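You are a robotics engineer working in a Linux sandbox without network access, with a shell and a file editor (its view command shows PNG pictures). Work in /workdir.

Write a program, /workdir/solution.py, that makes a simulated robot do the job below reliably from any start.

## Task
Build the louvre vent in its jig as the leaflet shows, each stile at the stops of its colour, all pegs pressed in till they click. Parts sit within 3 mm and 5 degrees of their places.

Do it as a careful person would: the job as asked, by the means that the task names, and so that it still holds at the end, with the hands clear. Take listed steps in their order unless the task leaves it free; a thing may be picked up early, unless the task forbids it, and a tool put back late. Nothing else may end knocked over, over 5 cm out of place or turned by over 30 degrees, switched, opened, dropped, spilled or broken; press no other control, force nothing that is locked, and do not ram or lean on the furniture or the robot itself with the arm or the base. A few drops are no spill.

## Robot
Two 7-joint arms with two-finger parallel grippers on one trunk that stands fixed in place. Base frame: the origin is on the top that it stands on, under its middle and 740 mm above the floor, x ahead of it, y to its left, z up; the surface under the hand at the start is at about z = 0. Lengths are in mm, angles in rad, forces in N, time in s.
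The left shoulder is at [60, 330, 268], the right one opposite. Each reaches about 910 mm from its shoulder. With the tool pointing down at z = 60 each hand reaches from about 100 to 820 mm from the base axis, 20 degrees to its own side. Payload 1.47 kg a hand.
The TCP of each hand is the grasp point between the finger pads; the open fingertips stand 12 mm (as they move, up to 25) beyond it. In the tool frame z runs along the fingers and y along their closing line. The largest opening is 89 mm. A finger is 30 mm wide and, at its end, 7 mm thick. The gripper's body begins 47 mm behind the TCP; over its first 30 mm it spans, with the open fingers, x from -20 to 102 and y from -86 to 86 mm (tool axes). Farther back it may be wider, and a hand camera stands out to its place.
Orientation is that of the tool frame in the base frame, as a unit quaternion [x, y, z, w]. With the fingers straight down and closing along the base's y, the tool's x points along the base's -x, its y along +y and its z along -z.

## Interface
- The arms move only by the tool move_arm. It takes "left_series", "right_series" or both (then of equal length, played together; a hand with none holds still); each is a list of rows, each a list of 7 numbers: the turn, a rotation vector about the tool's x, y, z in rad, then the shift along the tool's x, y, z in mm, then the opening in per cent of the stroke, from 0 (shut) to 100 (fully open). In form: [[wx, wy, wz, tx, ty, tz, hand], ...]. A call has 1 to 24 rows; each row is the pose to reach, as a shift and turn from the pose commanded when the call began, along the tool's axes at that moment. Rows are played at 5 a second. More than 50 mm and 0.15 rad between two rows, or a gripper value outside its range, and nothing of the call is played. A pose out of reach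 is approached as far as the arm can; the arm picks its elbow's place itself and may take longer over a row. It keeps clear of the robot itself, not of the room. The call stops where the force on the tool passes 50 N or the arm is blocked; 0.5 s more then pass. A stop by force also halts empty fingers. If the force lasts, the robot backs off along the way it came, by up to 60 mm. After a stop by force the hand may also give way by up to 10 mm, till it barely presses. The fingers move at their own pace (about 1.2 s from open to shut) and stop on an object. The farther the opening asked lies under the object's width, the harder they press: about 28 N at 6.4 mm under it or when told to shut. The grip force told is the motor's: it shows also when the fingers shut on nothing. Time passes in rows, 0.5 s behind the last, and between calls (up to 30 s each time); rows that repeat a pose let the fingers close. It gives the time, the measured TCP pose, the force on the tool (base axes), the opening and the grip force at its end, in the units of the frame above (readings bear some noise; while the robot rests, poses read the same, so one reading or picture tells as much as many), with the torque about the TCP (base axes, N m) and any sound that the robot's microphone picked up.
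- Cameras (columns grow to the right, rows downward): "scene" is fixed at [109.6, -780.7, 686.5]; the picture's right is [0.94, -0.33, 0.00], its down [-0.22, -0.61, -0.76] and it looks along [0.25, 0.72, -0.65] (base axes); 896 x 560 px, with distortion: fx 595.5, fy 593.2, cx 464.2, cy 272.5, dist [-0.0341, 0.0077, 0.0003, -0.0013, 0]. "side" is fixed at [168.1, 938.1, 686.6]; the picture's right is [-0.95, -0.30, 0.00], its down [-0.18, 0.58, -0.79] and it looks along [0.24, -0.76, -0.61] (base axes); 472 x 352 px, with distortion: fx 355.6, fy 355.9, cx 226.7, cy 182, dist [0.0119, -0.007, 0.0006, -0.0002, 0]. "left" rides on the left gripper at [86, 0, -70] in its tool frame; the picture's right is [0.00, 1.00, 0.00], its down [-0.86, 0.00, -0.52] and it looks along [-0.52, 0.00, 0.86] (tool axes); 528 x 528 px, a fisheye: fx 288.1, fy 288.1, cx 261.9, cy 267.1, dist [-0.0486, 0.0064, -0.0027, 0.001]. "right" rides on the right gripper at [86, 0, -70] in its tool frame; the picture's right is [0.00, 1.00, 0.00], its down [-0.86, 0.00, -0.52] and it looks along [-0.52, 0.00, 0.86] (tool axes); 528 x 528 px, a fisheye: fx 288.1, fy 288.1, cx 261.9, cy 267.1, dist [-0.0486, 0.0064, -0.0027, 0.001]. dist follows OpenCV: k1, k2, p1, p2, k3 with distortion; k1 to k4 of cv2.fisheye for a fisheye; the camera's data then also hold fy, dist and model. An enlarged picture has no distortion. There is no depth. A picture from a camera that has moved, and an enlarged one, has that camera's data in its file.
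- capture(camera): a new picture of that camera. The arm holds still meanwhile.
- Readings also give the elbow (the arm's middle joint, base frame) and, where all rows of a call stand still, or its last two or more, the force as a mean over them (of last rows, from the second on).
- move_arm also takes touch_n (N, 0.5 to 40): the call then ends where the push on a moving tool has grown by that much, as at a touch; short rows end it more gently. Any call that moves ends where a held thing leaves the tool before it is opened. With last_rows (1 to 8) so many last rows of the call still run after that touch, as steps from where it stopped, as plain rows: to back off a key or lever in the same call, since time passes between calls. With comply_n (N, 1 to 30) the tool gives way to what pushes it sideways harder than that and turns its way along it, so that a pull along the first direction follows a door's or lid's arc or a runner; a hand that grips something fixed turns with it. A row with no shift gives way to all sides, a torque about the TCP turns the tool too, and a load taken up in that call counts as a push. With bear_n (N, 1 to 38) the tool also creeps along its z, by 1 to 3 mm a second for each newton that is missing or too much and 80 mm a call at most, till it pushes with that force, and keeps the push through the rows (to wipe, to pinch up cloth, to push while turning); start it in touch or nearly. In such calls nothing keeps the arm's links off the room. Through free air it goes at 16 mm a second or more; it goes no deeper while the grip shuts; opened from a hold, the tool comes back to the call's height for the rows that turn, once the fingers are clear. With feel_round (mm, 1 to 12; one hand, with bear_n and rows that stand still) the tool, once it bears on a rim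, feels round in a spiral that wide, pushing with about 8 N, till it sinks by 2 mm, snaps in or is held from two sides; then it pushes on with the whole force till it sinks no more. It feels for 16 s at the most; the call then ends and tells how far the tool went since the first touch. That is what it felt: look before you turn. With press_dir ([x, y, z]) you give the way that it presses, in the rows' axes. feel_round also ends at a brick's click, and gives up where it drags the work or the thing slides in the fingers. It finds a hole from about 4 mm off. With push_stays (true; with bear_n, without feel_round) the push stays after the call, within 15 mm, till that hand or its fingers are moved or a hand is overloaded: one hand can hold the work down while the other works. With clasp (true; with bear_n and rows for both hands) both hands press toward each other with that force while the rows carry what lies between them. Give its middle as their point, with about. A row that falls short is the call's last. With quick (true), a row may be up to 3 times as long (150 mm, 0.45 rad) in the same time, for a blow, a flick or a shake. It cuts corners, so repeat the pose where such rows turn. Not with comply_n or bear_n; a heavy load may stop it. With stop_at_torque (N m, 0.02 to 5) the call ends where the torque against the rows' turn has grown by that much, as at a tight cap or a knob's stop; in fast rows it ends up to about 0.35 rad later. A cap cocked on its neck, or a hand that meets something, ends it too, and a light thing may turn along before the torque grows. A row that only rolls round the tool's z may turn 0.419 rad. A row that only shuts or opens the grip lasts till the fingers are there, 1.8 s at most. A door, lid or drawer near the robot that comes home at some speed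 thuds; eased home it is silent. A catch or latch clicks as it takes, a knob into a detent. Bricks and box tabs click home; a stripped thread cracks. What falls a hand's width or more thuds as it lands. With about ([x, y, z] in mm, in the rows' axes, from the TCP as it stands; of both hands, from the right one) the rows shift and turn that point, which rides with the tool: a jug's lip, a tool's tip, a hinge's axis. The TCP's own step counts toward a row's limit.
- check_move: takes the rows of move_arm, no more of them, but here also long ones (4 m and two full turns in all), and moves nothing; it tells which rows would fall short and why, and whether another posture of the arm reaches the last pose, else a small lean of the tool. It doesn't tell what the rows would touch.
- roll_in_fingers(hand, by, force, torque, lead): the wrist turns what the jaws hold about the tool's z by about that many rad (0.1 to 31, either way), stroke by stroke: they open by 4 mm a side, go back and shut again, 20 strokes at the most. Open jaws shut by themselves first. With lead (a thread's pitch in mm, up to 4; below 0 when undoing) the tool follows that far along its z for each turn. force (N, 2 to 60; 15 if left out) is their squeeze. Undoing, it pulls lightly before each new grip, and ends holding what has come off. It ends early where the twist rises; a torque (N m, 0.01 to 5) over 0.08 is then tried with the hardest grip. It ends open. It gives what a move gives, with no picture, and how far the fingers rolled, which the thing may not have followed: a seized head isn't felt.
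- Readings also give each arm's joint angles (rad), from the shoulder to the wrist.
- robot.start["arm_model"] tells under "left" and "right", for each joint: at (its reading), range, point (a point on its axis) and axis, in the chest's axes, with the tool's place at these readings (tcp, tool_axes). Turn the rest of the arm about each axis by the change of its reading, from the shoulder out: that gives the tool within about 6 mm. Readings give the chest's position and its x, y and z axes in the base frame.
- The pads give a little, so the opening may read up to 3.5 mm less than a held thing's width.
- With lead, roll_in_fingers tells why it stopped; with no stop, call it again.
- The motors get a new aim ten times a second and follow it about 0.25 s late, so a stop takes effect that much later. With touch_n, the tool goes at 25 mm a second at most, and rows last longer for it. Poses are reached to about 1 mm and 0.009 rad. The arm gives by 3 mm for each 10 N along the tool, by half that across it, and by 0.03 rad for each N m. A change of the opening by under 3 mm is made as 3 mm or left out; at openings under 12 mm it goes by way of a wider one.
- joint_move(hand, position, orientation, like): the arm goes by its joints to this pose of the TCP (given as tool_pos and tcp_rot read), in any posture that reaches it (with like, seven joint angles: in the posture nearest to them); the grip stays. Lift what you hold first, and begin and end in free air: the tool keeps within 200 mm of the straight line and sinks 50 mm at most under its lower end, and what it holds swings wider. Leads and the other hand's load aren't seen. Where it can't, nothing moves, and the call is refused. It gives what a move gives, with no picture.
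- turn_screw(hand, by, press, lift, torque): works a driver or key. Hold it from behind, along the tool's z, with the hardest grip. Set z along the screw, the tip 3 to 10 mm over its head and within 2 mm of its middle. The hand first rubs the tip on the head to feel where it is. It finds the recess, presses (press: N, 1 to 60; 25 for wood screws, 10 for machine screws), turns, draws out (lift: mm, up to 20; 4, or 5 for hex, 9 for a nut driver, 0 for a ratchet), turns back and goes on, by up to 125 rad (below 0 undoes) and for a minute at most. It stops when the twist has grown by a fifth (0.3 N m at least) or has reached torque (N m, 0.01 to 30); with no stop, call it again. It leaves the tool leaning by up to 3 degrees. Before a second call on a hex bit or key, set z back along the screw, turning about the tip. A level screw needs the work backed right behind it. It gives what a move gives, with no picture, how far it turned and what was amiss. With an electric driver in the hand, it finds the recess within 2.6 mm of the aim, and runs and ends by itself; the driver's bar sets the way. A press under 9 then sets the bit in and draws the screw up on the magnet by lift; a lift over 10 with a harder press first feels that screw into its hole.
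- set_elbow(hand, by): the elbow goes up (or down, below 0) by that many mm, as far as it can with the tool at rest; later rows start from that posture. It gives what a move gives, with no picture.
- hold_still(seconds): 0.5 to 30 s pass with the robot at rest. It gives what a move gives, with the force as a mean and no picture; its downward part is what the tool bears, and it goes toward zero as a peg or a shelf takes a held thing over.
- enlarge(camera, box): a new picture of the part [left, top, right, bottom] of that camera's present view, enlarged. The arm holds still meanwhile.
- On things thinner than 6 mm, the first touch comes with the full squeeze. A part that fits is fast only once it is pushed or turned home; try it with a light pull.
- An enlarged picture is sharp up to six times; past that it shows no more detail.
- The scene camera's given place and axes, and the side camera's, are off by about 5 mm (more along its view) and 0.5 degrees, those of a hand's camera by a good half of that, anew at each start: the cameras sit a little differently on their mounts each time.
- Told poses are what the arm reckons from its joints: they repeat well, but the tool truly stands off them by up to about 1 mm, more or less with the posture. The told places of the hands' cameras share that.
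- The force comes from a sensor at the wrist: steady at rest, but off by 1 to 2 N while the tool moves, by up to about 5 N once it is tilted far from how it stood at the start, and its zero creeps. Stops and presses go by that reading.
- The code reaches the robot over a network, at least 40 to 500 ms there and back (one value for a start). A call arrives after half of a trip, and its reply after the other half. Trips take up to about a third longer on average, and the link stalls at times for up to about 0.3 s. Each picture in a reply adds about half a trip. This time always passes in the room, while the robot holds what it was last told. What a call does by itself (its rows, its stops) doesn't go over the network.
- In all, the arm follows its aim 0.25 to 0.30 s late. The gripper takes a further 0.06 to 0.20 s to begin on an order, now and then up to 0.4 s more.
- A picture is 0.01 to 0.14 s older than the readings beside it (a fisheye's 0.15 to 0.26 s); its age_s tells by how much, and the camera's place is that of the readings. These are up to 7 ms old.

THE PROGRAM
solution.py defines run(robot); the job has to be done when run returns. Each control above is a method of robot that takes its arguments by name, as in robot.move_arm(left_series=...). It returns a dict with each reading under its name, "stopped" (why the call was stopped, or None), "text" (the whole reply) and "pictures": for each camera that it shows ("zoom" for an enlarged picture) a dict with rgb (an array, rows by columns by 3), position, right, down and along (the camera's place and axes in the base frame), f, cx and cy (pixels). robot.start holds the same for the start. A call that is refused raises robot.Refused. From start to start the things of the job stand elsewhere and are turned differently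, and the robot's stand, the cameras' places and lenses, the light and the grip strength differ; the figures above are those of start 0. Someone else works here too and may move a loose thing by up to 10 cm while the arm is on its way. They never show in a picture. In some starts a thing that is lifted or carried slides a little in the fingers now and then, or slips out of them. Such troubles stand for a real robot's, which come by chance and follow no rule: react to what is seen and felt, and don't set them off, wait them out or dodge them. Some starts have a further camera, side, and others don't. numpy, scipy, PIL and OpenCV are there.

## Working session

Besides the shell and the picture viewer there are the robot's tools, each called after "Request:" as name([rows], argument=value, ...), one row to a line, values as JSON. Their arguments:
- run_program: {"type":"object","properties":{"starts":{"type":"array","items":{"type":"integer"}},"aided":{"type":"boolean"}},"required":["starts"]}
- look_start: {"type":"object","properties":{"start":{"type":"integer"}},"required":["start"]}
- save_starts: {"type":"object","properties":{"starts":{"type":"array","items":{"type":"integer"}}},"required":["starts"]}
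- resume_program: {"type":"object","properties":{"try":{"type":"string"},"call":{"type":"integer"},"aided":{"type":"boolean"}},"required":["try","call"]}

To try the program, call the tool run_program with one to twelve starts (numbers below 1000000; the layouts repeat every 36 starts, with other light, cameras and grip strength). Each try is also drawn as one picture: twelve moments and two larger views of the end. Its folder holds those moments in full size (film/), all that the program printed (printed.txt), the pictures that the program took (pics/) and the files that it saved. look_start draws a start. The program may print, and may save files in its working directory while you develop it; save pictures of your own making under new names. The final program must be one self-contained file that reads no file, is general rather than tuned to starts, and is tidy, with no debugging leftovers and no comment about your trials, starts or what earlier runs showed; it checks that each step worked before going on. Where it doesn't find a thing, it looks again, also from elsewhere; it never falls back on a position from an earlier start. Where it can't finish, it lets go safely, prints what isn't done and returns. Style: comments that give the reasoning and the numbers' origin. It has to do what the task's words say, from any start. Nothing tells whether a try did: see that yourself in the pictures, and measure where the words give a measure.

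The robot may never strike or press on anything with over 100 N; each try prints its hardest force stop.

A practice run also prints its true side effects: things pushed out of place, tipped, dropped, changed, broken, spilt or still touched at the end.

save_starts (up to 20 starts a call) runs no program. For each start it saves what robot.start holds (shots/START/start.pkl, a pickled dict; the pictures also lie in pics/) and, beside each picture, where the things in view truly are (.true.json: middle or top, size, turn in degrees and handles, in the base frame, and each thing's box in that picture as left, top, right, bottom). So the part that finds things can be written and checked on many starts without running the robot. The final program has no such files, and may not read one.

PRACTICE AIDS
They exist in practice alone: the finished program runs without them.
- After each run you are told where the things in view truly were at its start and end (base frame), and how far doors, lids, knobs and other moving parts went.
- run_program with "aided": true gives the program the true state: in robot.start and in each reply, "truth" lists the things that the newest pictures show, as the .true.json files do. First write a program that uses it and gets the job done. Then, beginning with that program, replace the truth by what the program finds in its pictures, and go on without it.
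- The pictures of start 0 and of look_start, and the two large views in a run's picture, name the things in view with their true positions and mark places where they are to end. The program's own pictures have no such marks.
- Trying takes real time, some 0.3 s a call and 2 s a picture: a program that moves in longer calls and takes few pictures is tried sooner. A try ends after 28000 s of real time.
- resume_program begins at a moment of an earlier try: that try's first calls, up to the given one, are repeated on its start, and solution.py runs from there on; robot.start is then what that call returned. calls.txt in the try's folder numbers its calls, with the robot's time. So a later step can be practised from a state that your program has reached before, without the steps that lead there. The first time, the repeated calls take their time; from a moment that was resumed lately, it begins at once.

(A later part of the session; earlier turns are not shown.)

```bash
cd /workdir && sed -n 286,625p src/g_steps.py
```

```text
        arm.move(pose((50 * thing.place[:3, 2]) if in_slot else 35 * EZ) @ arm.aimed, stride=12)

    def fetch(self, shape, seat):
        """Take a loose part. Returns the arm, and the seat turned as suits that arm."""
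        self.seat = seat
        self.find_lost()
        for height in (300, 220):
            if all(thing.views for thing in self.all(shape, False)):        # none, or only fallen ones
                self.survey([shape], (0, 0), height, 16)
        loose = sorted(self.all(shape, False), key=lambda thing: (not thing.views, apart(thing.place, seat)))
        if not loose:
            raise Stuck(f"no {shape.name} was found")
        for thing in loose:
            if shape is SLAT and thing.place[2, 2] < 0:     # it is the same upside down
                thing.place = thing.place @ turn(EY, np.pi)
            for moved in (False, True):
                shallow = shape is SLAT and not any(face[2] for face in thing.faces[:1])
                choice = self.plan(thing, fitting_grips(thing), turns_of(shape, seat @ shift(z=SHALLOW * shallow)))
                if choice:
                    self.take(thing, *choice[:2])
                    return choice[0], choice[2]
                self.dead_ends.append(thing.middle)
                if moved or not self.move_clear(thing):
                    break
        for thing in loose:
            self.drag_clear(thing)
        raise Trouble(f"no hand can bring the {shape.name} to its place")

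    # ----- Laying things aside

    def free_places(self, thing, taken, face):
        """Places on the bare bench where the thing can lie, and from which it can go to its seat,
        the best first. A peg stays as it lay; a long part turns by a quarter at most."""
        shape, rest = thing.shape, np.eye(4)
        if isinstance(shape, Peg):
            propped = abs(taken[2, 2]) > 0.25       # more than a button peg slants on the bare bench
            rest = turn(np.cross(taken[:3, 2], taken[:3, 2] * (1, 1, 0)) * propped) @ pose(rotation=taken[:3, :3])
        elif shape is SLAT or face[2] < 0:
            rest = turn(EX, np.pi / 2 * (face[1] or 1))
        rest = shift(*-apply(rest, shape.middle)[:2], -shape.lowest(rest)) @ rest
        grips = plainest(fitting_grips(Thing(shape, rest)) or bar_grips(shape, upward(rest)))
        holds = grips if isinstance(shape, Peg) else plainest(bar_grips(shape, face))       # to lay it down with
        others = [one for other in self.things if other is not thing for one in other.solids()]
        others += [(pose(end), np.zeros(3)) for end in self.dead_ends]
        spots = np.array([flat(x, y, 0, yaw) @ rest for x, y, yaw in itertools.product(
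            range(-200, 121, 40), range(-440, 441, 20), np.arange(8) * np.pi / 4)])
        outlines = np.array([apply(spot, shape.body(20)) for spot in spots])
        clear = np.minimum(distances(outlines.reshape(-1, 3), others).reshape(len(spots), -1).min(1), 45)
        seats, options, places = turns_of(shape, self.seat), [], []
        seating = [(min(10, *(self.awkward(arm, seat @ grip.tool, grip.width + 6, thing) for seat in seats)), arm, grip)
                   for arm, grip in itertools.product(self.arms, grips)]
        for place, margin in zip(spots[clear > 8], clear[clear > 8]):
            costs = [cost + arm.strain(place @ grip.tool) for cost, arm, grip in seating]
            cost = min(costs) + apart(place, thing.place) / 100 - margin / 10
            options.append((cost, len(options), place, seating[np.argmin(costs)][2]))
        for cost, _, place, grip in sorted(options):
            if (cost < np.inf
                    and sum((place[1, 3] > 0) == (other[1, 3] > 0) for other in places) < 12        # some for each arm
                    and sum(apart(place, other) < 30 for other in places) < 5
                    and any(self.awkward(arm, tipped(shape, place, face) @ hold.tool, hold.width + 7, thing) < 8
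                            for arm, hold in itertools.product(self.both, holds))
                    and self.room(place @ grip.tool, grip.opening, thing) > 8):
                places.append(place)
        return places

    def let_go(self, arm):
        thing = arm.load
        thing.place = arm.tool @ inv(arm.grip)
        arm.load = None
        arm.set_gap(arm.width + 7)
        arm.move(arm.aimed @ shift(z=-25), stride=12)

    def lay_down(self, arm, place, hover=35):
        """Set the load down by touch, so that it comes to rest at place."""
        thing, release = arm.load, tipped(arm.load.shape, place, face_of(arm.grip))
        self.travel(arm, shift(z=hover) @ release @ arm.grip)
        arm.move(shift(z=-2) @ release @ arm.grip, stride=5, touch_n=5)
        self.let_go(arm)
        thing.place = place
        if release is not place:
            self.lose(thing)        # where it toppled to has to be seen

    def move_clear(self, thing):
        """Lay a thing somewhere better, if no hand can grip it as its seat needs. False if that fails too."""
        shape = thing.shape
        if isinstance(shape, Peg):
            holds = [] if thing.standing else [(EZ, rescue_grips(thing))]
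        else:
            holds = [(face, bar_grips(shape, face, (1, 0.65, 0.4))) for face in thing.faces]
        for face, grips in holds:
            places = self.free_places(thing, thing.place, face)
            releases = [tipped(shape, place, face) for place in places]
            choice = places and self.plan(thing, grips, releases, relay=True)
            if choice:
                arm, grip, release = choice
                self.take(thing, arm, grip)
                self.lay_down(arm, next(place for place, other in zip(places, releases) if other is release))
                if thing not in self.things:
                    raise Gone(f"the {shape.name} had to be turned over")
                return True
        return False

    def ways_out(self, thing):
        """Straight ways over the bench that make room for a hand round a thing, the best first.
        A peg only follows along its axis; across it, it soon rolls out from under the fingertips."""
        axis, body = thing.place[:3, :3] @ thing.shape.axis, apply(thing.place, thing.shape.body(8.0))
        across = unit(np.cross(axis, EZ))
        reach = np.abs((body - thing.middle) @ across).max() + 4
        fingers = [(thing.middle + a * axis + b * across) * (1, 1, 0) + 3 * EZ
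                   for a in (-15, 0, 15) for b in (-reach, reach)]
        wrist = thing.middle + np.outer(range(150, 301, 25), EZ)
        light = [other for other in self.things if not other.fixed or other.shape is RACK]
        solids, fast = self.solids(thing), self.solids(*light)

        def free(way, boxes):
            sunk = [(distances(body + part * way, boxes) < -1.5).sum() for part in np.linspace(0, 1, 12)]
            return max(sunk) <= sunk[0] + 1

        ways = []
        for sixteenths, far in itertools.product(range(16), (18, 28, 45, 70, 100, 140, 180)):
            if isinstance(thing.shape, Peg) and sixteenths % 8 != 4 and (sixteenths % 8 or far > 18):
                continue
            heading = apply(turn(EZ, sixteenths * np.pi / 8), across)
            way = far * heading
            if any(np.linalg.norm(thing.middle + way - end) < 10 for end in self.dead_ends):
                continue
            if free(way, fast) and free(way - 14 * heading, solids):        # it may nudge light things
                room = min(distances(fingers + way, solids).min(), distances(wrist + way, solids).min() - 45,
                           self.back - 60 - (thing.middle + way)[0], 15)
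                ways.append((far / 20 - room, len(ways), way))
        return [way for _, _, way in sorted(ways)]

    def drag_clear(self, thing):
        """Where no grip fits round a thing, the shut fingertips bear on it and draw it into the open."""
        for way in self.ways_out(thing)[:6] if abs(thing.place[2, :3] @ thing.shape.axis) < 0.6 else ():
            choice = self.plan(thing, bearing_grips(thing, way), [pose(way) @ thing.place], relay=True)
            if choice:
                arm, grip, _ = choice
                self.approach(thing, arm, grip)
                tool = thing.place @ grip.tool
                if not arm.move(tool @ shift(z=-20), shift(z=-6) @ tool, stride=8, touch_n=3):
                    arm.move(arm.aimed, pose(way) @ arm.aimed, stride=np.linalg.norm(way) / 20, bear_n=4)
                    thing.place = pose(way) @ thing.place
                note("drag", way, to_six(inv(tool) @ arm.tool), arm.force)
                arm.move(arm.aimed @ shift(z=-50), stride=12)
                self.lose(thing)
                raise Gone(f"the {thing.shape.name} had to be drawn into the open")

    def unload(self):
        """Get the hands empty after a trouble."""
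        for arm in self.both:
            thing = arm.load
            if thing and arm.gap < arm.width - 3:
                thing.place, arm.load = arm.tool @ inv(arm.grip), None
                self.lose(thing, arm.taken_from)
                arm.move(arm.aimed @ shift(z=-40), stride=12)
            elif thing and isinstance(thing.shape, Peg) and arm.taken_from[2, 2] > 0.9:
                self.lay_down(arm, arm.taken_from)      # back into its hole: on the bench it would roll
            elif thing:
                arm.move(shift(z=50) @ arm.aimed)
                places = self.free_places(thing, arm.taken_from, face_of(arm.grip))
                releases = [tipped(thing.shape, place, face_of(arm.grip)) for place in places]
                release = self.seat_for(arm, thing, arm.grip, arm.width, releases)
                if release is None:
                    raise Stuck(f"there is no room to lay the {thing.shape.name} down")
                self.lay_down(arm, next(place for place, other in zip(places, releases) if other is release), 60)

    # ----- Putting

    def vent(self):
        """The jig and all that is built into it so far, as one shape."""
        vent = Shape("vent")
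        for thing in self.things:
            if thing.fixed and thing.shape not in (POST, LEAFLET, RACK):
                vent.add(apply(thing.place, thing.shape.points), thing.shape.tangents @ thing.place[:3, :3].T)
                vent.boxes += thing.solids()
        return vent

    def sight(self, view, others):
        """Where the vent appears in this view. The arm's own errors change with its posture."""
        return fit([view], self.vent(), np.eye(4), [0.003, 0.003, 0.004, 1.2, 1.2, 1.2], 2.5, others)[0]

    def hold_over(self, arm, hover, holder=None, doubt=False):
        """Hold the load at hover, and see how it sits in the fingers and where the vent is."""
        thing = arm.load
        self.travel(arm, hover @ arm.grip @ shift(SLAT_ASIDE * (thing.shape is SLAT)))
        thing.place = arm.tool @ inv(arm.grip)
        # A peg is seen enlarged, together with the wood round its hole.
        view = arm.look(apply(thing.place, lattice(box(-14, 14, -14, 14, -10, thing.shape.length + 6), 1e4))
                        if holder else None)
        # Between the pads a thing can slide, and swivel about their closing line.
        spread = in_axes_of(inv(arm.grip), (0.01, 0.06, 0.003), (3, 0.7, 2))
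        slips = [shift(x, 0, z) for x, z in ((0, 0), (5, 0), (-5, 0), (0, 4), (0, -4), (0, 8), (10, 0), (-10, 0))]
        slips += [turn(EY, angle) for angle in (0.1, -0.1, 0.2, -0.2)]
        guesses = [arm.tool @ slip @ inv(arm.grip) for slip in slips]
        edge_on = thing.shape is SLAT and arm.width < 20
        if edge_on:     # only a slide lengthwise would show, and that faintly; its weight does not pull it that way
            spread = np.array([0.01, 0, 0.003, 3 if doubt else 0.1, 0.4, 0.3])
            guesses = [thing.place @ shift(x) for x in ((0, 4, -4, 8, -8) if doubt else (0,))]
        place, share = best_fit([view], thing.shape, guesses, spread, 3.0, enough=0.7)
        note("held", share, to_six(inv(thing.place) @ place))
        if share < (0.3 if edge_on else 0.4 if isinstance(thing.shape, Peg) else 0.5):
            show(view, [thing], "held")
            raise Trouble(f"the {thing.shape.name} is not in the fingers as it was")
        thing.place, arm.grip = place, inv(place) @ arm.tool
        seen = self.sight(view, thing.solids(0.5))
        if holder:
            guesses = swung(seen @ holder.place, 0.028) if holder.shape is BEAD else [seen @ holder.place]
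            place, share = best_fit([view], holder.shape, guesses, [0.001, 0.001, 0.01, 1, 1, 0.2], 1.5,
                                    thing.solids(0.5) + self.solids(holder, thing, seen=seen), enough=0.62)
            note("holder", share, to_six(inv(seen @ holder.place) @ place))
            if share < 0.35 and self.failed.total() < 2:        # after that, the look from above decides
                raise Trouble(f"the {holder.shape.name} is not where it was seen")
            seen = place @ inv(holder.place)
        show(view, [thing, Thing(self.vent(), seen)], "held")
        return seen

    def inspect(self, arm, thing, seat):
        """Measure a part that was let go, against the vent. Returns how far it is off its seat.
        Slats are as pale as the wood round them, so fewer of their edges show."""
        # The camera is moved off the plane of a slat, to see one of its faces.
        self.travel(arm, shift(z=45 * (thing.shape is SLAT)) @ arm.aimed @ shift(z=-35), FULL_GAP)
        view, shape = arm.look(), thing.shape
        seen = self.sight(view, thing.solids(0.5))
        place, share = fit([view], shape, seen @ seat, [0.02, 0.02, 0.02, 2, 2, 2], 3.0, self.solids(thing, seen=seen))
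        show(view, [Thing(shape, place), Thing(self.vent(), seen)], "inspect")
        thing.place = inv(seen) @ place
        note("inspect", shape.name, share, to_six(inv(seat) @ thing.place), thing.off(seat))
        return thing.off(seat) if share > (0.33 if shape is SLAT else 0.55) else np.inf

    def still_in(self, part, seat):
        """Until a part is pegged, someone may move it, and pegs that snap home shake a bead until
        both its own are in. So a part is looked at from above before anything is built on it."""
        shape = part.shape
        pegged = any(part.holds(peg) for peg in self.all(BUTTON_PEG if shape is BEAD else CORNER_PEG))
        arm = (shape is BEAD or not pegged) and self.look_over(seat[:3, 3], 260)
        if not arm:
            return True
        view = arm.look(apply(seat, shape.body(1e4) * 1.3))
        seen = self.sight(view, part.solids(4))
        guesses = swung(seen @ seat, 0.04) if shape is BEAD else [seen @ seat]
        place, share = best_fit([view], shape, guesses, [0, 0, 0.02, 2, 2, 0], 2.0, self.solids(part, seen=seen), 0.65)
        note("still", shape.name, share, to_six(inv(seen @ seat) @ place), to_six(inv(seat) @ part.place))
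        show(view, [Thing(shape, place), Thing(self.vent(), seen)], "still")
        if shape is not BEAD:       # the stops hold it, and it was measured better from nearby
            return share > 0.5
        # A bare stile has the outline of a bead, but it shows its tag.
        stile = min(self.all(RED_STILE) + self.all(BLUE_STILE), key=lambda stile: apart(stile.place, seat))
        there = share > 0.5 and self.colour_mark(view, stile) < 0.4
        if there:
            part.place = inv(seen) @ place
        return pegged or (there and part.off(seat) < 4)

    def lay_in(self, shape, seat, hover, *way):
        """Bring a long part into its seat, unless it lies there already. Returns the part. hover is the
        pose in which it is looked at, and way are its poses as it goes in, all in the seat's frame."""
        self.seat = seat
        for part in self.all(shape, True):
            if apart(part.place, seat) < 40:
                if self.still_in(part, seat):
                    return part
                print(f"The {shape.name} has left its seat.")
                self.lose(part)
        arm, goal = self.fetch(shape, seat)
        thing, spin = arm.load, inv(seat) @ goal
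        for _ in range(3):
            into = self.hold_over(arm, seat @ hover @ spin) @ seat
            held = spin @ arm.grip
            arm.move(into @ hover @ held, into @ way[0] @ held)
            arm.move(*[into @ step @ held for step in way], stride=4, touch_n=14)
            note("in", to_six(inv(into) @ arm.tool @ inv(held)), arm.force)
            if (inv(into) @ arm.tool @ inv(held))[2, 3] < 6.5:      # past all chamfers, it drops the rest of the way
                break
            arm.move(into @ shift(z=hover[2, 3]) @ held, stride=8)
        else:
            raise Trouble(f"the {shape.name} does not go into its seat")
        self.let_go(arm)
        if self.inspect(arm, thing, goal) > 3.2:
            self.lose(thing)
            raise Gone(f"the {shape.name} is not fully in its seat")
        thing.fixed = True
        return thing

    def put_stile(self, shape):
        """The stops' chamfers lead it in."""
        seat = flat(STILE_X if shape is BLUE_STILE else -STILE_X, 0, PLATE, -np.pi / 2)
        return self.lay_in(shape, seat, shift(z=22), shift(z=14), shift(z=-2.5))

    def put_slat(self, k):
        """A slat has 1 mm of play each way, no more than the arm's own errors.

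        So it goes in tipped: one end into its groove's mouth, along to that groove's floor, then
        the other end. A groove's lower wall reaches 9 mm further out than its upper one, and there
        the slat is let down onto that wall. It then slides under the upper wall's sharp lip by its
        own weight. If it were pushed down, friction at one end could wedge it like a drawer.
        """
        stiles = [self.all(shape)[0] if self.all(SLAT, True) else self.put_stile(shape)
                  for shape in (RED_STILE, BLUE_STILE)]
        ends = [apply(stile.place, (k * GROOVE_PITCH + GROOVE_MOUTH, 0, 40)) for stile in stiles]
        mouth = pose((ends[0] + ends[1]) / 2) @ turn(EZ, np.arctan2(*(ends[1] - ends[0])[1::-1]))
        seat = mouth @ turn(EX, np.pi / 4) @ shift(z=22 - GROOVE_LENGTH)
        arm, goal = self.fetch(SLAT, seat)
        slat, spin = arm.load, pose(rotation=(inv(seat) @ goal)[:3, :3])

        def follow(steps, **how):
            """Steps are along the slat, off the groove's middle, out of the seat, and a tip."""
            return arm.move(*[into @ shift(x, y, z) @ turn(EY, tip) @ held for x, y, z, tip in steps], **how)

        for tries in range(3):
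            short = 46.5 + tries        # the upper lip is met at 45 mm from the seat, and that may be what stopped it
            entry = [(-1.5, 2.3, 50.5, 0.05), (1.5, 2.3, 50.5, 0.05), (1.5, 2.3, short, 0), (0.3, 2.3, short, 0)]
            if arm.width < 20:      # half way to the next mouths, with its lowest edge at the stiles' tops
                between = mouth @ shift(y=GROOVE_PITCH / 2) @ turn(EX, np.pi / 4) @ shift(0, 3.7, 21.7)
                self.feel_depth(arm, between @ spin)
            into = self.hold_over(arm, seat @ shift(-1.5, 2.3, 68) @ spin, doubt=tries > 0) @ seat
            held = spin @ arm.grip
            follow([(-1.5, 2.3, 68, 0), (-1.5, 2.3, 61, 0.05)])
            # In the mouths it hangs free. An end that stands on a stile pushes back with 3 N and more.
            hanging = arm.force
            entered = (follow(np.repeat(entry, 2, axis=0), stride=4, touch_n=14)
                       and np.linalg.norm(arm.force - hanging) < 2.7)
            note("in", to_six(inv(into) @ arm.tool @ inv(held)), arm.force, entered)
            if entered and (arm.width < 20 or follow([(0, -2, 46.5, 0)] * 3 + [(0, -2, 41, 0), (0, -0.5, SHALLOW, 0)],
                                                     stride=4, touch_n=20)):
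                break
            follow([(0, 2.3, 68, 0)], stride=8)
        else:
            raise Trouble("the slat does not go into its grooves")
        if arm.width < 20:
            # Opened by twice 2.3 mm, the lower pad lines up with the lower wall, and bears the slat.
            arm.load = None
            arm.set_gap(12.6)
            arm.move(into @ shift(0.3, 2.3, 18) @ held, stride=4, touch_n=6)
            arm.move(into @ shift(0.3, 1, 46) @ held, opening=15, stride=12)
        else:
            self.let_go(arm)
        slat.place = seat
        arm = self.push_home(slat)
        if self.inspect(arm, slat, seat) > 8:       # what was felt may have been something else
            self.lose(slat)
```

```bash
cd /workdir && cat src/a_head.py src/e_arm.py
```

```text
"""Builds the louvre vent in its jig."""
import contextlib
import functools
import itertools
from collections import Counter, namedtuple

import cv2
import numpy as np
from scipy import ndimage, optimize
from scipy.spatial.transform import Rotation

# ---------------------------------------------------------------------------------------------
# Poses: 4 x 4 matrices in mm, in the base frame unless said otherwise
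# ---------------------------------------------------------------------------------------------

EX, EY, EZ = np.eye(3)


def pose(position=(0, 0, 0), rotation=np.eye(3)):
    matrix = np.eye(4)
    matrix[:3, :3] = rotation
    matrix[:3, 3] = position
    return matrix


def shift(x=0.0, y=0.0, z=0.0):
    return pose((x, y, z))


def turn(axis, angle=1.0):
    return pose(rotation=cv2.Rodrigues(np.asarray(axis, float) * angle)[0])


def flat(x, y, z, yaw):
    return shift(x, y, z) @ turn(EZ, yaw)


def inv(matrix):
    return np.linalg.inv(matrix)


def apply(matrix, points):
    return np.asarray(points, float) @ matrix[:3, :3].T + matrix[:3, 3]


def rotvec(matrix):
    return Rotation.from_matrix(matrix[:3, :3]).as_rotvec()


def from_six(six):
    """The pose of a rotation vector and a shift, in the order of a row of move_arm."""
    return shift(*six[3:]) @ turn(six[:3])


def to_six(matrix):
    return np.r_[rotvec(matrix), matrix[:3, 3]]


def yaw_of(matrix):
    return np.arctan2(matrix[1, 0], matrix[0, 0])


def wrap(angle):
    return (angle + np.pi) % (2 * np.pi) - np.pi


def unit(vector):
    return vector / np.maximum(np.linalg.norm(vector, axis=-1, keepdims=True), 1e-9)


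def apart(a, b):
    return np.linalg.norm(a[:3, 3] - b[:3, 3])


def angle_apart(a, b):
    return np.linalg.norm(rotvec(inv(a) @ b))


def distinct(poses):
    """The poses without those that only repeat the one before."""
    return poses[:1] + [b for a, b in zip(poses, poses[1:]) if not np.allclose(a, b, atol=0.02)]


DOWN = turn(EY, np.pi)          # the tool with its fingers down and its camera toward -x
HALF_TURN = turn(EZ, np.pi)


class Trouble(Exception):
    """A step did not work."""


class Stuck(Exception):
    """There is nothing left to try."""


class Gone(Trouble):
    """A thing was moved, or it fell. That is no fault of the arm or the grip that was chosen."""


# ---------------------------------------------------------------------------------------------
# One arm. It takes and gives poses in the jig's frame, once it has been told where that is.
# ---------------------------------------------------------------------------------------------

class Arm:
    WRIST = 220.0       # the wrist lies about this far behind the TCP
    GIVE = np.array([0.15, 0.15, 0.3])      # mm for each newton, along the tool's axes

    def __init__(self, robot, side):
        self.robot, self.side = robot, side
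        self.origin, self.mount = np.eye(4), np.eye(4)
        self.clicks = 0
        self.read(robot.start)
        self.aim, self.trust, self.opening = self.told, 1, self.gap
        chest = pose(robot.start["chest position"], np.array(robot.start["chest axes"]).T)
        model = robot.start["arm_model"][side]
        self.told_shoulder = apply(chest, model["point"][1])
        self.told_neighbour = apply(chest, robot.start["arm_model"]["left" if side == "right" else "right"]["point"][1])
        self.sense = float(np.sign(model["axis"][0][2]))        # one arm is the other's mirror image
        picture = robot.start["pictures"][side]
        self.tint = bench_tint(picture["rgb"])
        self.first_view = self.view_of(picture)
        self.camera = inv(self.told) @ self.first_view.told
        self.load = self.grip = None        # the thing in the fingers, and the tool's pose in it
        self.width = 0.0                    # what the opening read when it was gripped
        self.taken_from = None

    def read(self, reply):
        def reading(name):
            return np.array(reply[f"{self.side}_{name}"], float)

        self.told = pose(reading("tool_pos"), Rotation.from_quat(reading("tcp_rot")).as_matrix())
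        self.force, self.gap, self.elbow = reading("force"), float(reading("finger_gap")), reading("elbow")
        self.joints = reading("joint angles")
        self.stopped, self.fell_short = reply["stopped"], "out of reach" in reply["text"]
        self.clicks += any(sound in str(reply.get("heard")) for sound in ("snap", "click"))

    @property
    def tool(self):
        return inv(self.origin) @ self.told

    @property
    def aimed(self):
        return inv(self.origin) @ self.aim

    @property
    def shoulder(self):
        return apply(inv(self.origin), self.told_shoulder)

    def posture(self, tool):
        """The tool's lean, its yaw, the last joint's twist, and the wrist as seen from the shoulder.

        The last joint ends where the camera points back at the shoulder, so the yaw is counted
        on from the opposite side: a way between two such yaws never passes that end.
        """
        fingers = tool[:3, 2]
        lean = unit(np.cross(-EZ, fingers)) * np.arccos(np.clip(-fingers[2], -1, 1))
        wrist = tool[:3, 3] - self.WRIST * fingers - self.shoulder
        outward = np.arctan2(wrist[1], wrist[0]) - np.pi
        twist = wrap(yaw_of(turn(-lean) @ tool @ DOWN) - outward)
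        return lean, outward + twist, twist, wrist

    def cramp(self, tool):
        """By how many mm a pose lies too near the shoulder; below 0 if it does not.

        check_move finds an upright tool in reach from about 190 mm off the shoulder. But once the
        wrist's bending joint (by the arm's model, 247 mm behind the TCP and 76 mm aside) is within
        168 mm of it, the elbow is bent to its end and swings far out. An arm that stands well to
        the jig's right has furniture there.
        """
        fingers = tool[:3, 2]
        behind = tool[:3, 3] - 247 * fingers - self.shoulder
        joint = behind - 76 * unit(behind - fingers * (fingers @ behind))
        folded = 168 - np.linalg.norm(np.maximum(joint, (-np.inf, -np.inf, 0)))
        return max(172 - np.hypot(*self.posture(tool)[3][:2]), folded if self.hemmed else -np.inf)

    @property
    def hemmed(self):
        return self.shoulder[1] < -200

    def strain(self, tool):
        """How awkward a pose is: 0 in the middle of the arm's ranges, infinite well outside."""
        _, _, twist, wrist = self.posture(tool)
        cramp, far = self.cramp(tool), np.linalg.norm(wrist)
        spot = apply(self.origin, wrist + self.shoulder)[:2]
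        near = min(np.linalg.norm(spot - self.told_neighbour[:2]), np.linalg.norm(spot) + 70)
        # check_move finds an upright tool in reach up to about 710 mm off the shoulder. It keeps
        # the wrist some 200 mm from the other shoulder, and 130 from the pole between them.
        if cramp > 0 or far > 745 or abs(twist) > 2.9 or near < 200:
            return np.inf
        return (max(0, 78 + cramp) / 30 + max(0, 38 + cramp) / 10 + max(0, far - 520) / 50
                + max(0, abs(twist) - 2) * 3 + abs(twist) / 10 + max(0, 290 - near) / 20
                + max(0, tool[:3, 2] @ self.outward(tool) - 0.15) * 3)

    def outward(self, tool):
        return unit((tool[:3, 3] - self.shoulder) * (1, 1, 0))

    def drawn_in(self, tool):
        """The pose with the fingers no longer leaning away from the shoulder. Leaning that way they
        line up with the forearm, and a tool that is led round that line ends with its wrist flipped."""
        outward = self.outward(tool)
        angle = max(0, np.arctan2(tool[:3, 2] @ outward, -tool[2, 2]))
        drawn = pose(tool[:3, 3]) @ turn(np.cross(EZ, outward), angle) @ pose(rotation=tool[:3, :3])
        return drawn if self.strain(drawn) < np.inf else tool

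    def blend(self, start, end, part):
        """The pose that part of the way (0 to 1) from start to end."""
        (lean0, yaw0), (lean1, yaw1) = self.posture(start)[:2], self.posture(end)[:2]
        return (pose(start[:3, 3] + part * (end[:3, 3] - start[:3, 3])) @ turn(lean0 + part * (lean1 - lean0))
                @ turn(EZ, yaw0 + part * (yaw1 - yaw0)) @ DOWN)

    def between(self, poses, stride, swing):
        """Poses from the first to the last, by way of the others, at most stride mm and swing rad apart."""
        path = []
        for start, end in zip(poses, poses[1:]):
            (lean0, yaw0), (lean1, yaw1) = self.posture(start)[:2], self.posture(end)[:2]
            angle = np.hypot(np.linalg.norm(lean1 - lean0) * 1.3, yaw1 - yaw0)
            count = int(np.ceil(max(apart(start, end) / stride, angle / swing, 1)))
            path += [self.blend(start, end, (k + 1) / count) for k in range(count)]
        return path

    def rows(self, path):
        rows, last = [], np.zeros(3)
        for tool in path:
            spin, way = np.split(to_six(inv(self.aimed) @ tool), 2)
            # Past half a turn a rotation vector flips, and the arm would read that as turning back.
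            last = min(spin, spin - 2 * np.pi * unit(spin), key=lambda vector: np.linalg.norm(vector - last))
            rows.append([*last.tolist(), *way.tolist(), min(100.0, self.opening / FULL_GAP * 100)])
        return {self.side + "_series": rows}

    def detour(self, start, end):
        """Half way between two poses, but 380 mm from the shoulder: clear of the arm's own foot."""
        hub = self.blend(start, end, 0.5)
        out = hub[:2, 3] - self.shoulder[:2]
        return shift(*(380 * unit(out) - out)) @ hub

    def can_follow(self, poses):
        path = self.between([self.aimed, *poses], 2000, 1.2)
        try:
            return "fall short" not in self.robot.check_move(**self.rows(path))["text"]
        except self.robot.Refused:
            return False

    def reaches(self, poses):
        """Whether the arm gets to the first pose, straight or round about, and on through the others."""
        return self.can_follow(poses) or self.can_follow([self.detour(self.aimed, poses[0]), *poses])

    def move(self, *poses, opening=None, stride=40.0, **how):
        """Go through the poses. False if a touch, a force or the end of its reach stopped the arm."""
        self.opening = self.opening if opening is None else float(opening)
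        path = self.between([self.aimed, *poses], stride, 0.12)
        for first in range(0, len(path), 24):
            part = path[first:first + 24]
            self.read(self.robot.move_arm(**self.rows(part), **how))
            # Rows count from the last aim, which is not told. It is known as long as moves run
            # to their end; after a stop it is guessed from the pose and the force. Each pose
            # reached in free air then refines it: their mean evens out the joints' coarse steps.
            self.aim = self.origin @ part[-1]
            if self.stopped or "bear_n" in how:
                self.aim, self.trust = self.told @ shift(*(-self.GIVE * (self.force @ self.told[:3, :3]))), 0
            elif self.fell_short or (apart(self.aim, self.told) > 4 and np.linalg.norm(self.force) < 6):
                self.fell_short |= apart(self.aim, self.told) > 8
                self.aim, self.trust = self.told, 0
            elif np.linalg.norm(self.force) < 3 and not how:
                self.trust = min(self.trust + 1, 6)
                self.aim = self.aim @ from_six(to_six(inv(self.aim) @ self.told) / self.trust)
            if self.load and self.gap < self.width - 3:
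                raise Gone(f"the {self.load.shape.name} slipped out of the fingers")
            if self.stopped or self.fell_short:
                return False
        return True

    def set_gap(self, opening):
        self.move(self.aimed, opening=opening)

    def raise_elbow(self):
        """Turns of the tool drag the elbow aside and down, until joints come to their ends."""
        wrist = apply(self.told, (0, 0, -self.WRIST)) - self.told_shoulder
        elbow = self.elbow - self.told_shoulder
        aside = unit(np.cross(EZ, wrist)) @ unit(elbow - unit(wrist) * (unit(wrist) @ elbow))
        if abs(aside) > (0.25 if self.hemmed else 0.35):
            self.read(self.robot.set_elbow(hand=self.side, by=250))

    def sweep(self, *poses, opening=None):
        """A long move. A swinging arm leaves its elbow behind, where it may meet the room, so
        the elbow is raised each time the wrist has gone about half a radian round the shoulder,
        and every few rows where room is short."""
        path, part = self.between([self.aimed, *poses], 40, 0.12), []
        for tool in path:
            part.append(tool)
            start, end = self.posture(self.aimed)[3][:2], self.posture(tool)[3][:2]
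            swung = np.linalg.norm(end - start) > 0.45 * np.linalg.norm(start)
            if tool is path[-1] or swung or (self.hemmed and len(part) >= (4 if self.cramp(tool) > -60 else 8)):
                before = self.aimed
                if not self.move(*part, opening=opening):
                    if self.stopped:
                        trouble = Trouble(f"the {self.side} hand was stopped on its way: {self.stopped}")
                        self.move(before)
                        self.raise_elbow()
                        raise trouble
                    return
                self.raise_elbow()
                part = []

    @property
    def wound(self):
        """The upper arm has rolled over, the wrist has flipped, or the last joint is a turn off its
        reckoned twist. The joints then work near their ends."""
        return (abs(self.joints[2]) > 2 or abs(self.joints[4]) > 1.6 or self.joints[5] < 0
                or abs(self.joints[6] + self.sense * self.posture(self.tool)[2]) > 2.2)

    def roll_back(self):
        """Turn the last joint off its end. There, the tool's pose does not tell which of its ends that is."""
        beyond = self.joints[6] - np.clip(self.joints[6], -2, 2)
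        if beyond:
            path = [self.aimed @ turn(EZ, -self.sense * beyond * part) for part in np.linspace(0.125, 1, 8)]
            self.read(self.robot.move_arm(**self.rows(path)))
            self.aim, self.trust = self.told, 0

    def unwind(self):
        """Bring the joints to the middle of their ranges, with the tool where it is, high up."""
        _, _, twist, wrist = self.posture(self.tool)
        like = [self.sense * float(np.arctan2(wrist[1], wrist[0])), 0, 0, 2.0, 0, 1.5, -self.sense * float(twist)]
        self.read(self.robot.joint_move(hand=self.side, position=self.told[:3, 3].tolist(), like=like,
                                        orientation=Rotation.from_matrix(self.told[:3, :3]).as_quat().tolist()))
        self.aim, self.trust = self.told, 0

    def view_of(self, picture):
        fingers = [(self.tool @ middle, half + 1.0) for middle, half in hand_boxes(self.gap)[:7]]
        return View(picture, inv(self.origin), self.mount, fingers, self.tint)

    def look(self, points=None):
        """A new picture; an enlarged one of the points, if some are given."""
        if points is None:
            return self.view_of(self.robot.capture(camera=self.side)["pictures"][self.side])
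        pixels = self.first_view.project(apply(inv(self.tool @ self.camera), points))
        width = self.first_view.rgb.shape[1]
        half = np.clip(np.ptp(pixels, axis=0).max() / 2 + 15, width / 12, width / 3)
        middle = np.clip((pixels.min(0) + pixels.max(0)) / 2, half + 1, width - half - 1)
        frame = np.round(np.r_[middle - half, middle + half]).astype(int).tolist()
        return self.view_of(self.robot.enlarge(camera=self.side, box=frame)["pictures"]["zoom"])
```

```bash
cd /workdir && cat src/f_bench.py | sed -n 1,330p
```

```text
# ---------------------------------------------------------------------------------------------
# The bench: what stands on it, and how a hand gets about without touching it
# ---------------------------------------------------------------------------------------------

class Thing:
    def __init__(self, shape, place, fixed=False):
        self.shape, self.place = shape, place
        self.fixed = fixed      # part of the room, or already in its place in the vent
        self.clicked = False
        self.views = []         # of a thing that rests at an unknown height and tilt: where it was found

    @property
    def middle(self):
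        return apply(self.place, self.shape.middle)

    @property
    def top(self):
        """The level of the face that is up; at its middle, if the thing is tilted."""
        return self.middle[2] + ((self.shape.body(1e4) - self.shape.middle) @ upward(self.place)).max()

    @property
    def standing(self):
        return self.place[2, 2] > 0.9

    @property
    def faces(self):
        """The faces by which a long part can be lifted, the most upward first. A slat that
        stands or slants may be in a slot or in its grooves, and only comes out by its edge."""
        if self.shape is SLAT and self.place[2, 2] > 0.6:
            return [EZ]
        faces = sorted((EY, -EY, EZ, -EZ), key=lambda face: -self.place[2, :3] @ face)
        return [face for face in faces if self.place[2, :3] @ face > 0.45]

    def solids(self, grow=0.0):
        return self.shape.solids(self.place, grow)

    def off(self, seat):
        """How far its furthest corner is from where it should be."""
        corners = self.shape.body(1e4)
        return np.linalg.norm(apply(self.place, corners) - apply(seat, corners), axis=1).max()

    def holds(self, peg):
        return peg.standing and distances(peg.middle[None], self.solids())[0] < 12


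# How a thing can rest: its pose but for x, y and yaw, the height of its top, and the share of its
# edges that a true find shows (look-alikes stay below it).
Rest = namedtuple("Rest", "pose top share")
RESTS = {
    RED_STILE: [Rest(np.eye(4), 40, 0.6)],
    BLUE_STILE: [Rest(np.eye(4), 40, 0.6)],
    RAIL: [Rest(np.eye(4), 40, 0.62)],
    SLAT: [Rest(shift(z=30), 52, 0.55)],
    BLOCK: [Rest(np.eye(4), BLOCK_TOP, 0.6)],
    BEAD: [Rest(np.eye(4), 12, 0.65)],
    CORNER_PEG: [Rest(shift(z=5) @ turn(EY, np.pi / 2) @ shift(z=-27), 5, 0.68)],
    BUTTON_PEG: [Rest(shift(7, 0, 7.85) @ turn(EY, np.radians(79)) @ shift(z=-26), 6, 0.52),    # on tip and head
                 Rest(shift(7, 0, 8) @ turn(EY, np.pi / 2) @ shift(z=-26), 8, 0.52)],           # on its head's side
}


def rolled(shape, half_height, quarters):
    place = shift(z=half_height) @ turn(EX, quarters * np.pi / 2) @ shift(z=-shape.middle[2])
    return Rest(place, 2 * half_height, 0.58)


FALLEN = {shape: rests[:1] for shape, rests in RESTS.items()}       # how it can rest after a fall
FALLEN[SLAT] = [rolled(SLAT, 4, 1), Rest(shift(z=18), 40, 0.58)]
FALLEN[RAIL] += [rolled(RAIL, 15, 1), rolled(RAIL, 20, 2)]
for stile in (RED_STILE, BLUE_STILE):
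    FALLEN[stile] += [rolled(stile, 16, 1), rolled(stile, 16, -1), rolled(stile, 20, 2)]
for peg in (CORNER_PEG, BUTTON_PEG):        # one that slips out upright may land on its flat tip
    FALLEN[peg].append(Rest(np.eye(4), peg.length, 0.58))
LEVELS = (0, PLATE, 24, 38, FRAME_TOP, FRAME_TOP + 12)      # tops that a part may fall on
SURE = 0.8      # the mark of a fallen thing that is plainly seen; look-alikes stay well below it
KIT = {RED_STILE: 1, BLUE_STILE: 1, RAIL: 2, SLAT: 5, BLOCK: 1, BEAD: 2, CORNER_PEG: 4, BUTTON_PEG: 4}


def in_axes_of(place, turns, shifts):
    """A spread that is given about and along the bench's axes, in the axes of a thing."""
    mix = place[:3, :3].T ** 2
    return np.sqrt(np.r_[mix @ np.square(turns), mix @ np.square(shifts)])


class Bench:
    def __init__(self, robot):
        self.both = [Arm(robot, side) for side in ("right", "left")]
        self.arms = self.both           # those that can work at the jig
        self.back = np.inf              # the hands keep in front of this x
        self.active = None
        self.things = []

    def all(self, shape, fixed=None):
        return [thing for thing in self.things if thing.shape is shape and fixed in (None, thing.fixed)]

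    def solids(self, *but, seen=np.eye(4)):
        """The boxes of all things but some, for what they hide. seen is where the jig appears."""
        return [(seen @ middle, half) for thing in self.things if thing not in but and thing.shape is not POST
                for middle, half in thing.solids(-0.25)]

    # ----- Getting about

    def room(self, tool, gap, but=None, load=()):
        """How far the hand, and the boxes that it carries, stay from all other things."""
        boxes = [*hand_boxes(gap), *load]
        middles = np.array([(tool @ middle)[:3, 3] for middle, _ in boxes])
        spans = np.array([np.abs((tool @ middle)[:3, :3]) @ half for middle, half in boxes])
        heights = (middles - spans)[:, 2]
        # The fingers may come down to the bench itself, within its error and that of what they are to take.
        if heights[:4].min() < min(0, but.shape.lowest(but.place) if but else 0) - 1:
            return heights.min()
        room = min(60, heights[4:].min(), self.back - (middles + spans)[:, 0].max())
        for thing in self.things:
            if thing is not but and np.linalg.norm(thing.place[:3, 3] - tool[:3, 3]) < thing.shape.radius + 330:
                centre = apply(inv(tool), thing.place[:3, 3])[None]
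                near = [one for one in (load if thing.shape is POST else boxes)
                        if distances(centre, [one])[0] < thing.shape.radius + room]
                if near:
                    room = min(room, distances(apply(inv(tool) @ thing.place, thing.shape.skin), near).min())
                if near and room < 12:      # a finger's corner may point between the skin's points
                    room = min(room, distances(apply(tool, finger_corners(gap)), thing.solids()).min())
        return room

    def peg_routes(self, arm, goal, load):
        """A peg that slips out must neither fall between the slats nor roll far. So it is carried
        round the vent, not over it, and as low as things allow."""
        def tip(tool):
            return (tool @ inv(arm.grip))[:3, 3]

        parts, lines = np.linspace(0, 1, 20), []
        ring = [(x, y) for x in (-140, 140) for y in (-165, 165, tip(goal)[1])]
        for vias in itertools.chain(*(itertools.permutations(ring, count) for count in range(3))):
            corners = np.array([tip(arm.aimed)[:2], *vias, tip(goal)[:2]])
            marks = np.r_[0, np.cumsum(np.linalg.norm(np.diff(corners, axis=0), axis=1))]
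            line = np.array([np.interp(parts * marks[-1], marks, values) for values in corners.T]).T
            over_vent = ramp((np.abs(line) - (107, 132)).max(1), 25, -25).mean()
            lines.append((marks[-1] * (1 + 6 * over_vent), len(lines), line))
        turning = [arm.blend(arm.drawn_in(arm.aimed), arm.drawn_in(goal), part) for part in parts]
        for _, _, line in sorted(lines)[:3]:
            level = [pose((*spot, 0) - tip(tool)) @ tool for spot, tool in zip(line, turning)]
            heights = [next((z for z in range(25, 200, 15)
                             if self.room(shift(z=z) @ tool, arm.gap, arm.load, load) >= 20), np.inf) for tool in level]
            if max(heights) < np.inf:
                way = [shift(z=z) @ tool for z, tool in zip(ndimage.maximum_filter1d(heights, 3), level)]
                if max(map(arm.strain, way)) < np.inf:
                    yield way + [goal]

    def routes(self, arm, goal, gap):
        """Ways up, across and down: first the low ones that keep 25 mm from everything, then the freest.
        The way that does not rise at all is for a hand that has to stay under the other arm's shoulder."""
        load = arm.load.shape.solids(inv(arm.grip)) if arm.load else ()
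        start, tight = arm.aimed, []
        short = apart(start, goal) < 150 and angle_apart(start, goal) < 0.3
        if apart(start, goal) < 12 and angle_apart(start, goal) < 0.1:
            yield [goal]
        if arm.load and isinstance(arm.load.shape, Peg):
            yield from self.peg_routes(arm, goal, load)
        for height, round_about in itertools.product((110, 140, 170, 230, 340, 0), (False, True)):
            up, down = (shift(z=max(0, height - end[2, 3])) @ end for end in (start, goal))
            across = (up, down) if short else (arm.drawn_in(up), arm.drawn_in(down))
            way = distinct([up, across[0], *[arm.detour(*across)] * round_about, across[1], down])
            steps = arm.between(way, 35, 0.3)[:-1]
            room = min([self.room(tool, gap, arm.load, load) for tool in steps], default=60)
            cramped = any(arm.cramp(tool) > 0 for tool in steps)
            way = distinct([start, *way, goal])[1:] or [goal]
            if room >= 25 and not cramped:
                yield way
            else:
                tight.append((min(room, 25) - 10 * cramped, -len(tight), way))
        tight.sort(reverse=True)
        yield from (way for room, _, way in tight if room >= min(8, tight[0][0]))

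    def travel(self, arm, goal, opening=None):
        self.use(arm)
        for _ in range(3):
            routes = self.routes(arm, goal, max(arm.gap, opening or 0))
            first = next(routes)
            way = next(filter(arm.can_follow, itertools.chain([first], routes)), first)
            arm.sweep(*way, goal, opening=opening)      # the last pose twice, to come to rest
            arm.raise_elbow()
            if apart(arm.tool, goal) < 2.5 and angle_apart(arm.tool, goal) < 0.03:
                return
            if arm.wound:
                self.freshen(arm)
        raise Trouble(f"the {arm.side} hand fell short of its aim")

    def park(self, arm):
        """Out to the arm's own side, 330 mm up: higher than the leaflets, clear of the other arm."""
        bearing = 1.0 if arm.side == "left" else -1.0
        goal = inv(arm.origin) @ flat(*arm.told_shoulder[:2], 330, bearing) @ shift(330) @ HALF_TURN @ DOWN
        for again in range(3):
            if apart(arm.tool, goal) > 20:
                if arm.wound and (again or arm.tool[2, 3] > 200):
                    arm.move(shift(z=40) @ arm.aimed)
                    arm.roll_back()
                routes = self.routes(arm, goal, arm.gap)
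                first = next(routes)
                arm.sweep(*next(filter(arm.can_follow, itertools.chain([first], routes)), first))
                arm.raise_elbow()

    def freshen(self, arm):
        """Untangle an arm's joints where there is room for it."""
        self.use(arm)
        self.park(arm)
        if arm.tool[2, 3] > 250:
            arm.unwind()

    def use(self, arm):
        """One arm works at a time."""
        if arm is not self.active:
            for other in self.both:
                if other is not arm:
                    self.park(other)
            self.active = arm

    def view_pose(self, arm, point, distance, yaw, slant):
        """The camera looks at the point from that far, slant rad off the plumb line."""
        tool = turn(EZ, yaw) @ turn(EY, np.arctan2(-arm.camera[0, 2], arm.camera[2, 2]) - slant) @ DOWN
        return pose(point - distance * (tool @ arm.camera)[:3, 2] - (tool @ arm.camera)[:3, 3]) @ tool

    def look_over(self, point, height):
        """Bring a camera over a point, or as near to that as a hand gets. Returns its arm, or None."""
        options = []
        for arm, yaw, back in itertools.product(self.arms, np.arange(12) * np.pi / 6, (0, 70, 140, 210)):
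            spot = point[:2] + back * unit(arm.shoulder[:2] + (380, 0) - point[:2])
            # The hand hides what lies far toward the fingers, so the point is kept 12 degrees
            # from the camera's plumb line.
            tool = flat(*spot, height + CAMERA_AT[2], yaw) @ shift(CAMERA_AT[0] - 0.2 * height) @ DOWN
            cost = arm.strain(tool) + back / 25 + 2.5 * (arm is not self.active) + angle_apart(arm.tool, tool) / 4
            options.append((cost, len(options), arm, tool))
        for cost, _, arm, tool in sorted(options):
            if cost < np.inf and self.room(tool, FULL_GAP) > 25:
                self.use(arm)
                if arm.reaches([tool]):
                    with contextlib.suppress(Trouble):      # a view from short of it will do
                        self.travel(arm, tool, FULL_GAP)
                    return arm
        return None

    # ----- The jig, and each camera's calibration on it

    def jig_views(self):
        """The pictures from the start, then new ones from high up, near and far from each shoulder."""
        for arm in self.arms:
            yield arm.first_view
        for arm, (x, y) in itertools.product(self.arms, ((340, -200), (340, 100), (480, -100))):
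            side = 1 if arm.side == "left" else -1
            self.travel(arm, flat(*(arm.shoulder[:2] + (x, y * side)), 380, np.pi) @ DOWN, FULL_GAP)
            yield arm.look()

    def find_jig(self):
        """From here on, all poses are in the jig's frame."""
        for arm in self.both:
            arm.roll_back()
        for view in self.jig_views():
            plan = Plan(view, view.eye + 100 * view.frame[:3, 2], 420, PLATE, 2.0)
            for guess in itertools.islice(plan.search(JIG, np.eye(4), 0.04), 2):
                guess = max(guess, guess @ HALF_TURN, key=lambda place: plan.looks_like(JIG, place, np.mean))
                place, share = fit([view], JIG, guess, [0.005, 0.005, 0.04, 5, 5, 4], 5)
                if share > 0.55 and plan.looks_like(JIG, place, np.mean) > 0.3:
                    origin = flat(*place[:2, 3], 0, yaw_of(place))
                    for arm in self.arms:
                        arm.origin = origin
                    feet = [(0, 0)] + [arm.told_shoulder[:2] for arm in self.arms]
                    self.things = [Thing(JIG, np.eye(4), True)]
                    self.things += [Thing(POST, inv(origin) @ shift(*foot), True) for foot in feet]
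                    return
        raise Trouble("the jig was not found")

    def find_leaflet(self):
        """It is the one tall thing near the work. Until it is found, the hands stay above it."""
        for spot in ((60, 0), (100, -150), (100, 150)):
            arm = self.look_over(np.array(spot, float), 420)
            if arm is None:
                continue
            view = arm.look()
            plan = Plan(view, (150, spot[1]), 400, 0, 3.0)
            for guess in itertools.islice(plan.search(LEAFLET, np.eye(4), 0.03), 3):
                # Its long lower edge makes the search vague about where along it the leaflet stands.
                guesses = [guess @ shift(y=y) for y in (0, 30, -30, 60, -60)]
                place, share = best_fit([view], LEAFLET, guesses, [0.002, 0.03, 0.04, 20, 20, 1], 18, enough=0.88)
                if share > 0.78:
                    self.things.append(Thing(LEAFLET, place, True))
                    self.back = place[0, 3] + LEAFLET_FOOT      # a wall stands somewhere behind it
                    return
        raise Trouble("the leaflet was not found")

    def sight_jig(self, arm):
        """Measure the jig from several sides and slants: pairs of the camera's told pose and the jig's
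        pose before the camera. The bench round the jig also gives this camera's colour cast."""
        outward = np.arctan2(*-arm.shoulder[1::-1]) + np.pi
        bench = lattice(box(-170, 170, -200, 200, 0, 0), 10)
        bench = bench[distances(bench, JIG.boxes) > 15]
        sightings, colours = [], []
        for twist, slant in ((1.7, 0.15), (1.7, 0.85), (0, 0.55), (0, 0.1), (-1.7, 0.15), (-1.7, 0.85)):
            tools = [self.view_pose(arm, np.r_[out * unit(-arm.shoulder[:2]), PLATE], 270, outward + twist, slant)
                     for out in (0, 50, -50, 100)]
            tool = min(tools, key=arm.strain)
            if arm.strain(tool) == np.inf or self.room(tool, FULL_GAP) < 25:
                continue
            self.use(arm)
            if arm.wound:
                self.freshen(arm)
            if not arm.reaches([tool]):
                continue
            self.travel(arm, tool, FULL_GAP)
            view, others = arm.look(), self.solids(*self.all(JIG))
            place, _ = fit([view], JIG, np.eye(4), [0.02] * 3 + [8] * 3, 10, others)
            place, share = fit([view], JIG, place, [0.02] * 3 + [8] * 3, 2, others)
            if share > 0.45:
                sightings.append((view.told, inv(view.frame) @ place))
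                colours.append(view.sample(view.rgb, view.pixels(bench))[view.sees(bench)])
                arm.tint = np.median(np.vstack(colours), axis=0) + 2
        return sightings

    def calibrate(self, arm, sightings, doubt):
        """The camera's true place on the hand, and the jig's in this arm's reckoning: only the right
        camera place makes all sightings agree. doubt is how far the jig may be off, in mm."""
        spread = np.repeat([0.006, 4, doubt / 1000, doubt], 3)

        def misses(twelve):
            mount, origin = from_six(twelve[:6]), arm.origin @ from_six(twelve[6:])
            errors = [to_six(inv(origin) @ camera @ mount @ jig) / ([0.002] * 3 + [0.4] * 3)
                      for camera, jig in sightings]
            return np.concatenate([*errors, twelve / spread])

        twelve = np.zeros(12)
        for loss in ("soft_l1", "cauchy"):      # the second all but ignores a view that was misread
            twelve = optimize.least_squares(misses, twelve, x_scale=([0.01] * 3 + [1] * 3) * 2, loss=loss, f_scale=2).x
```

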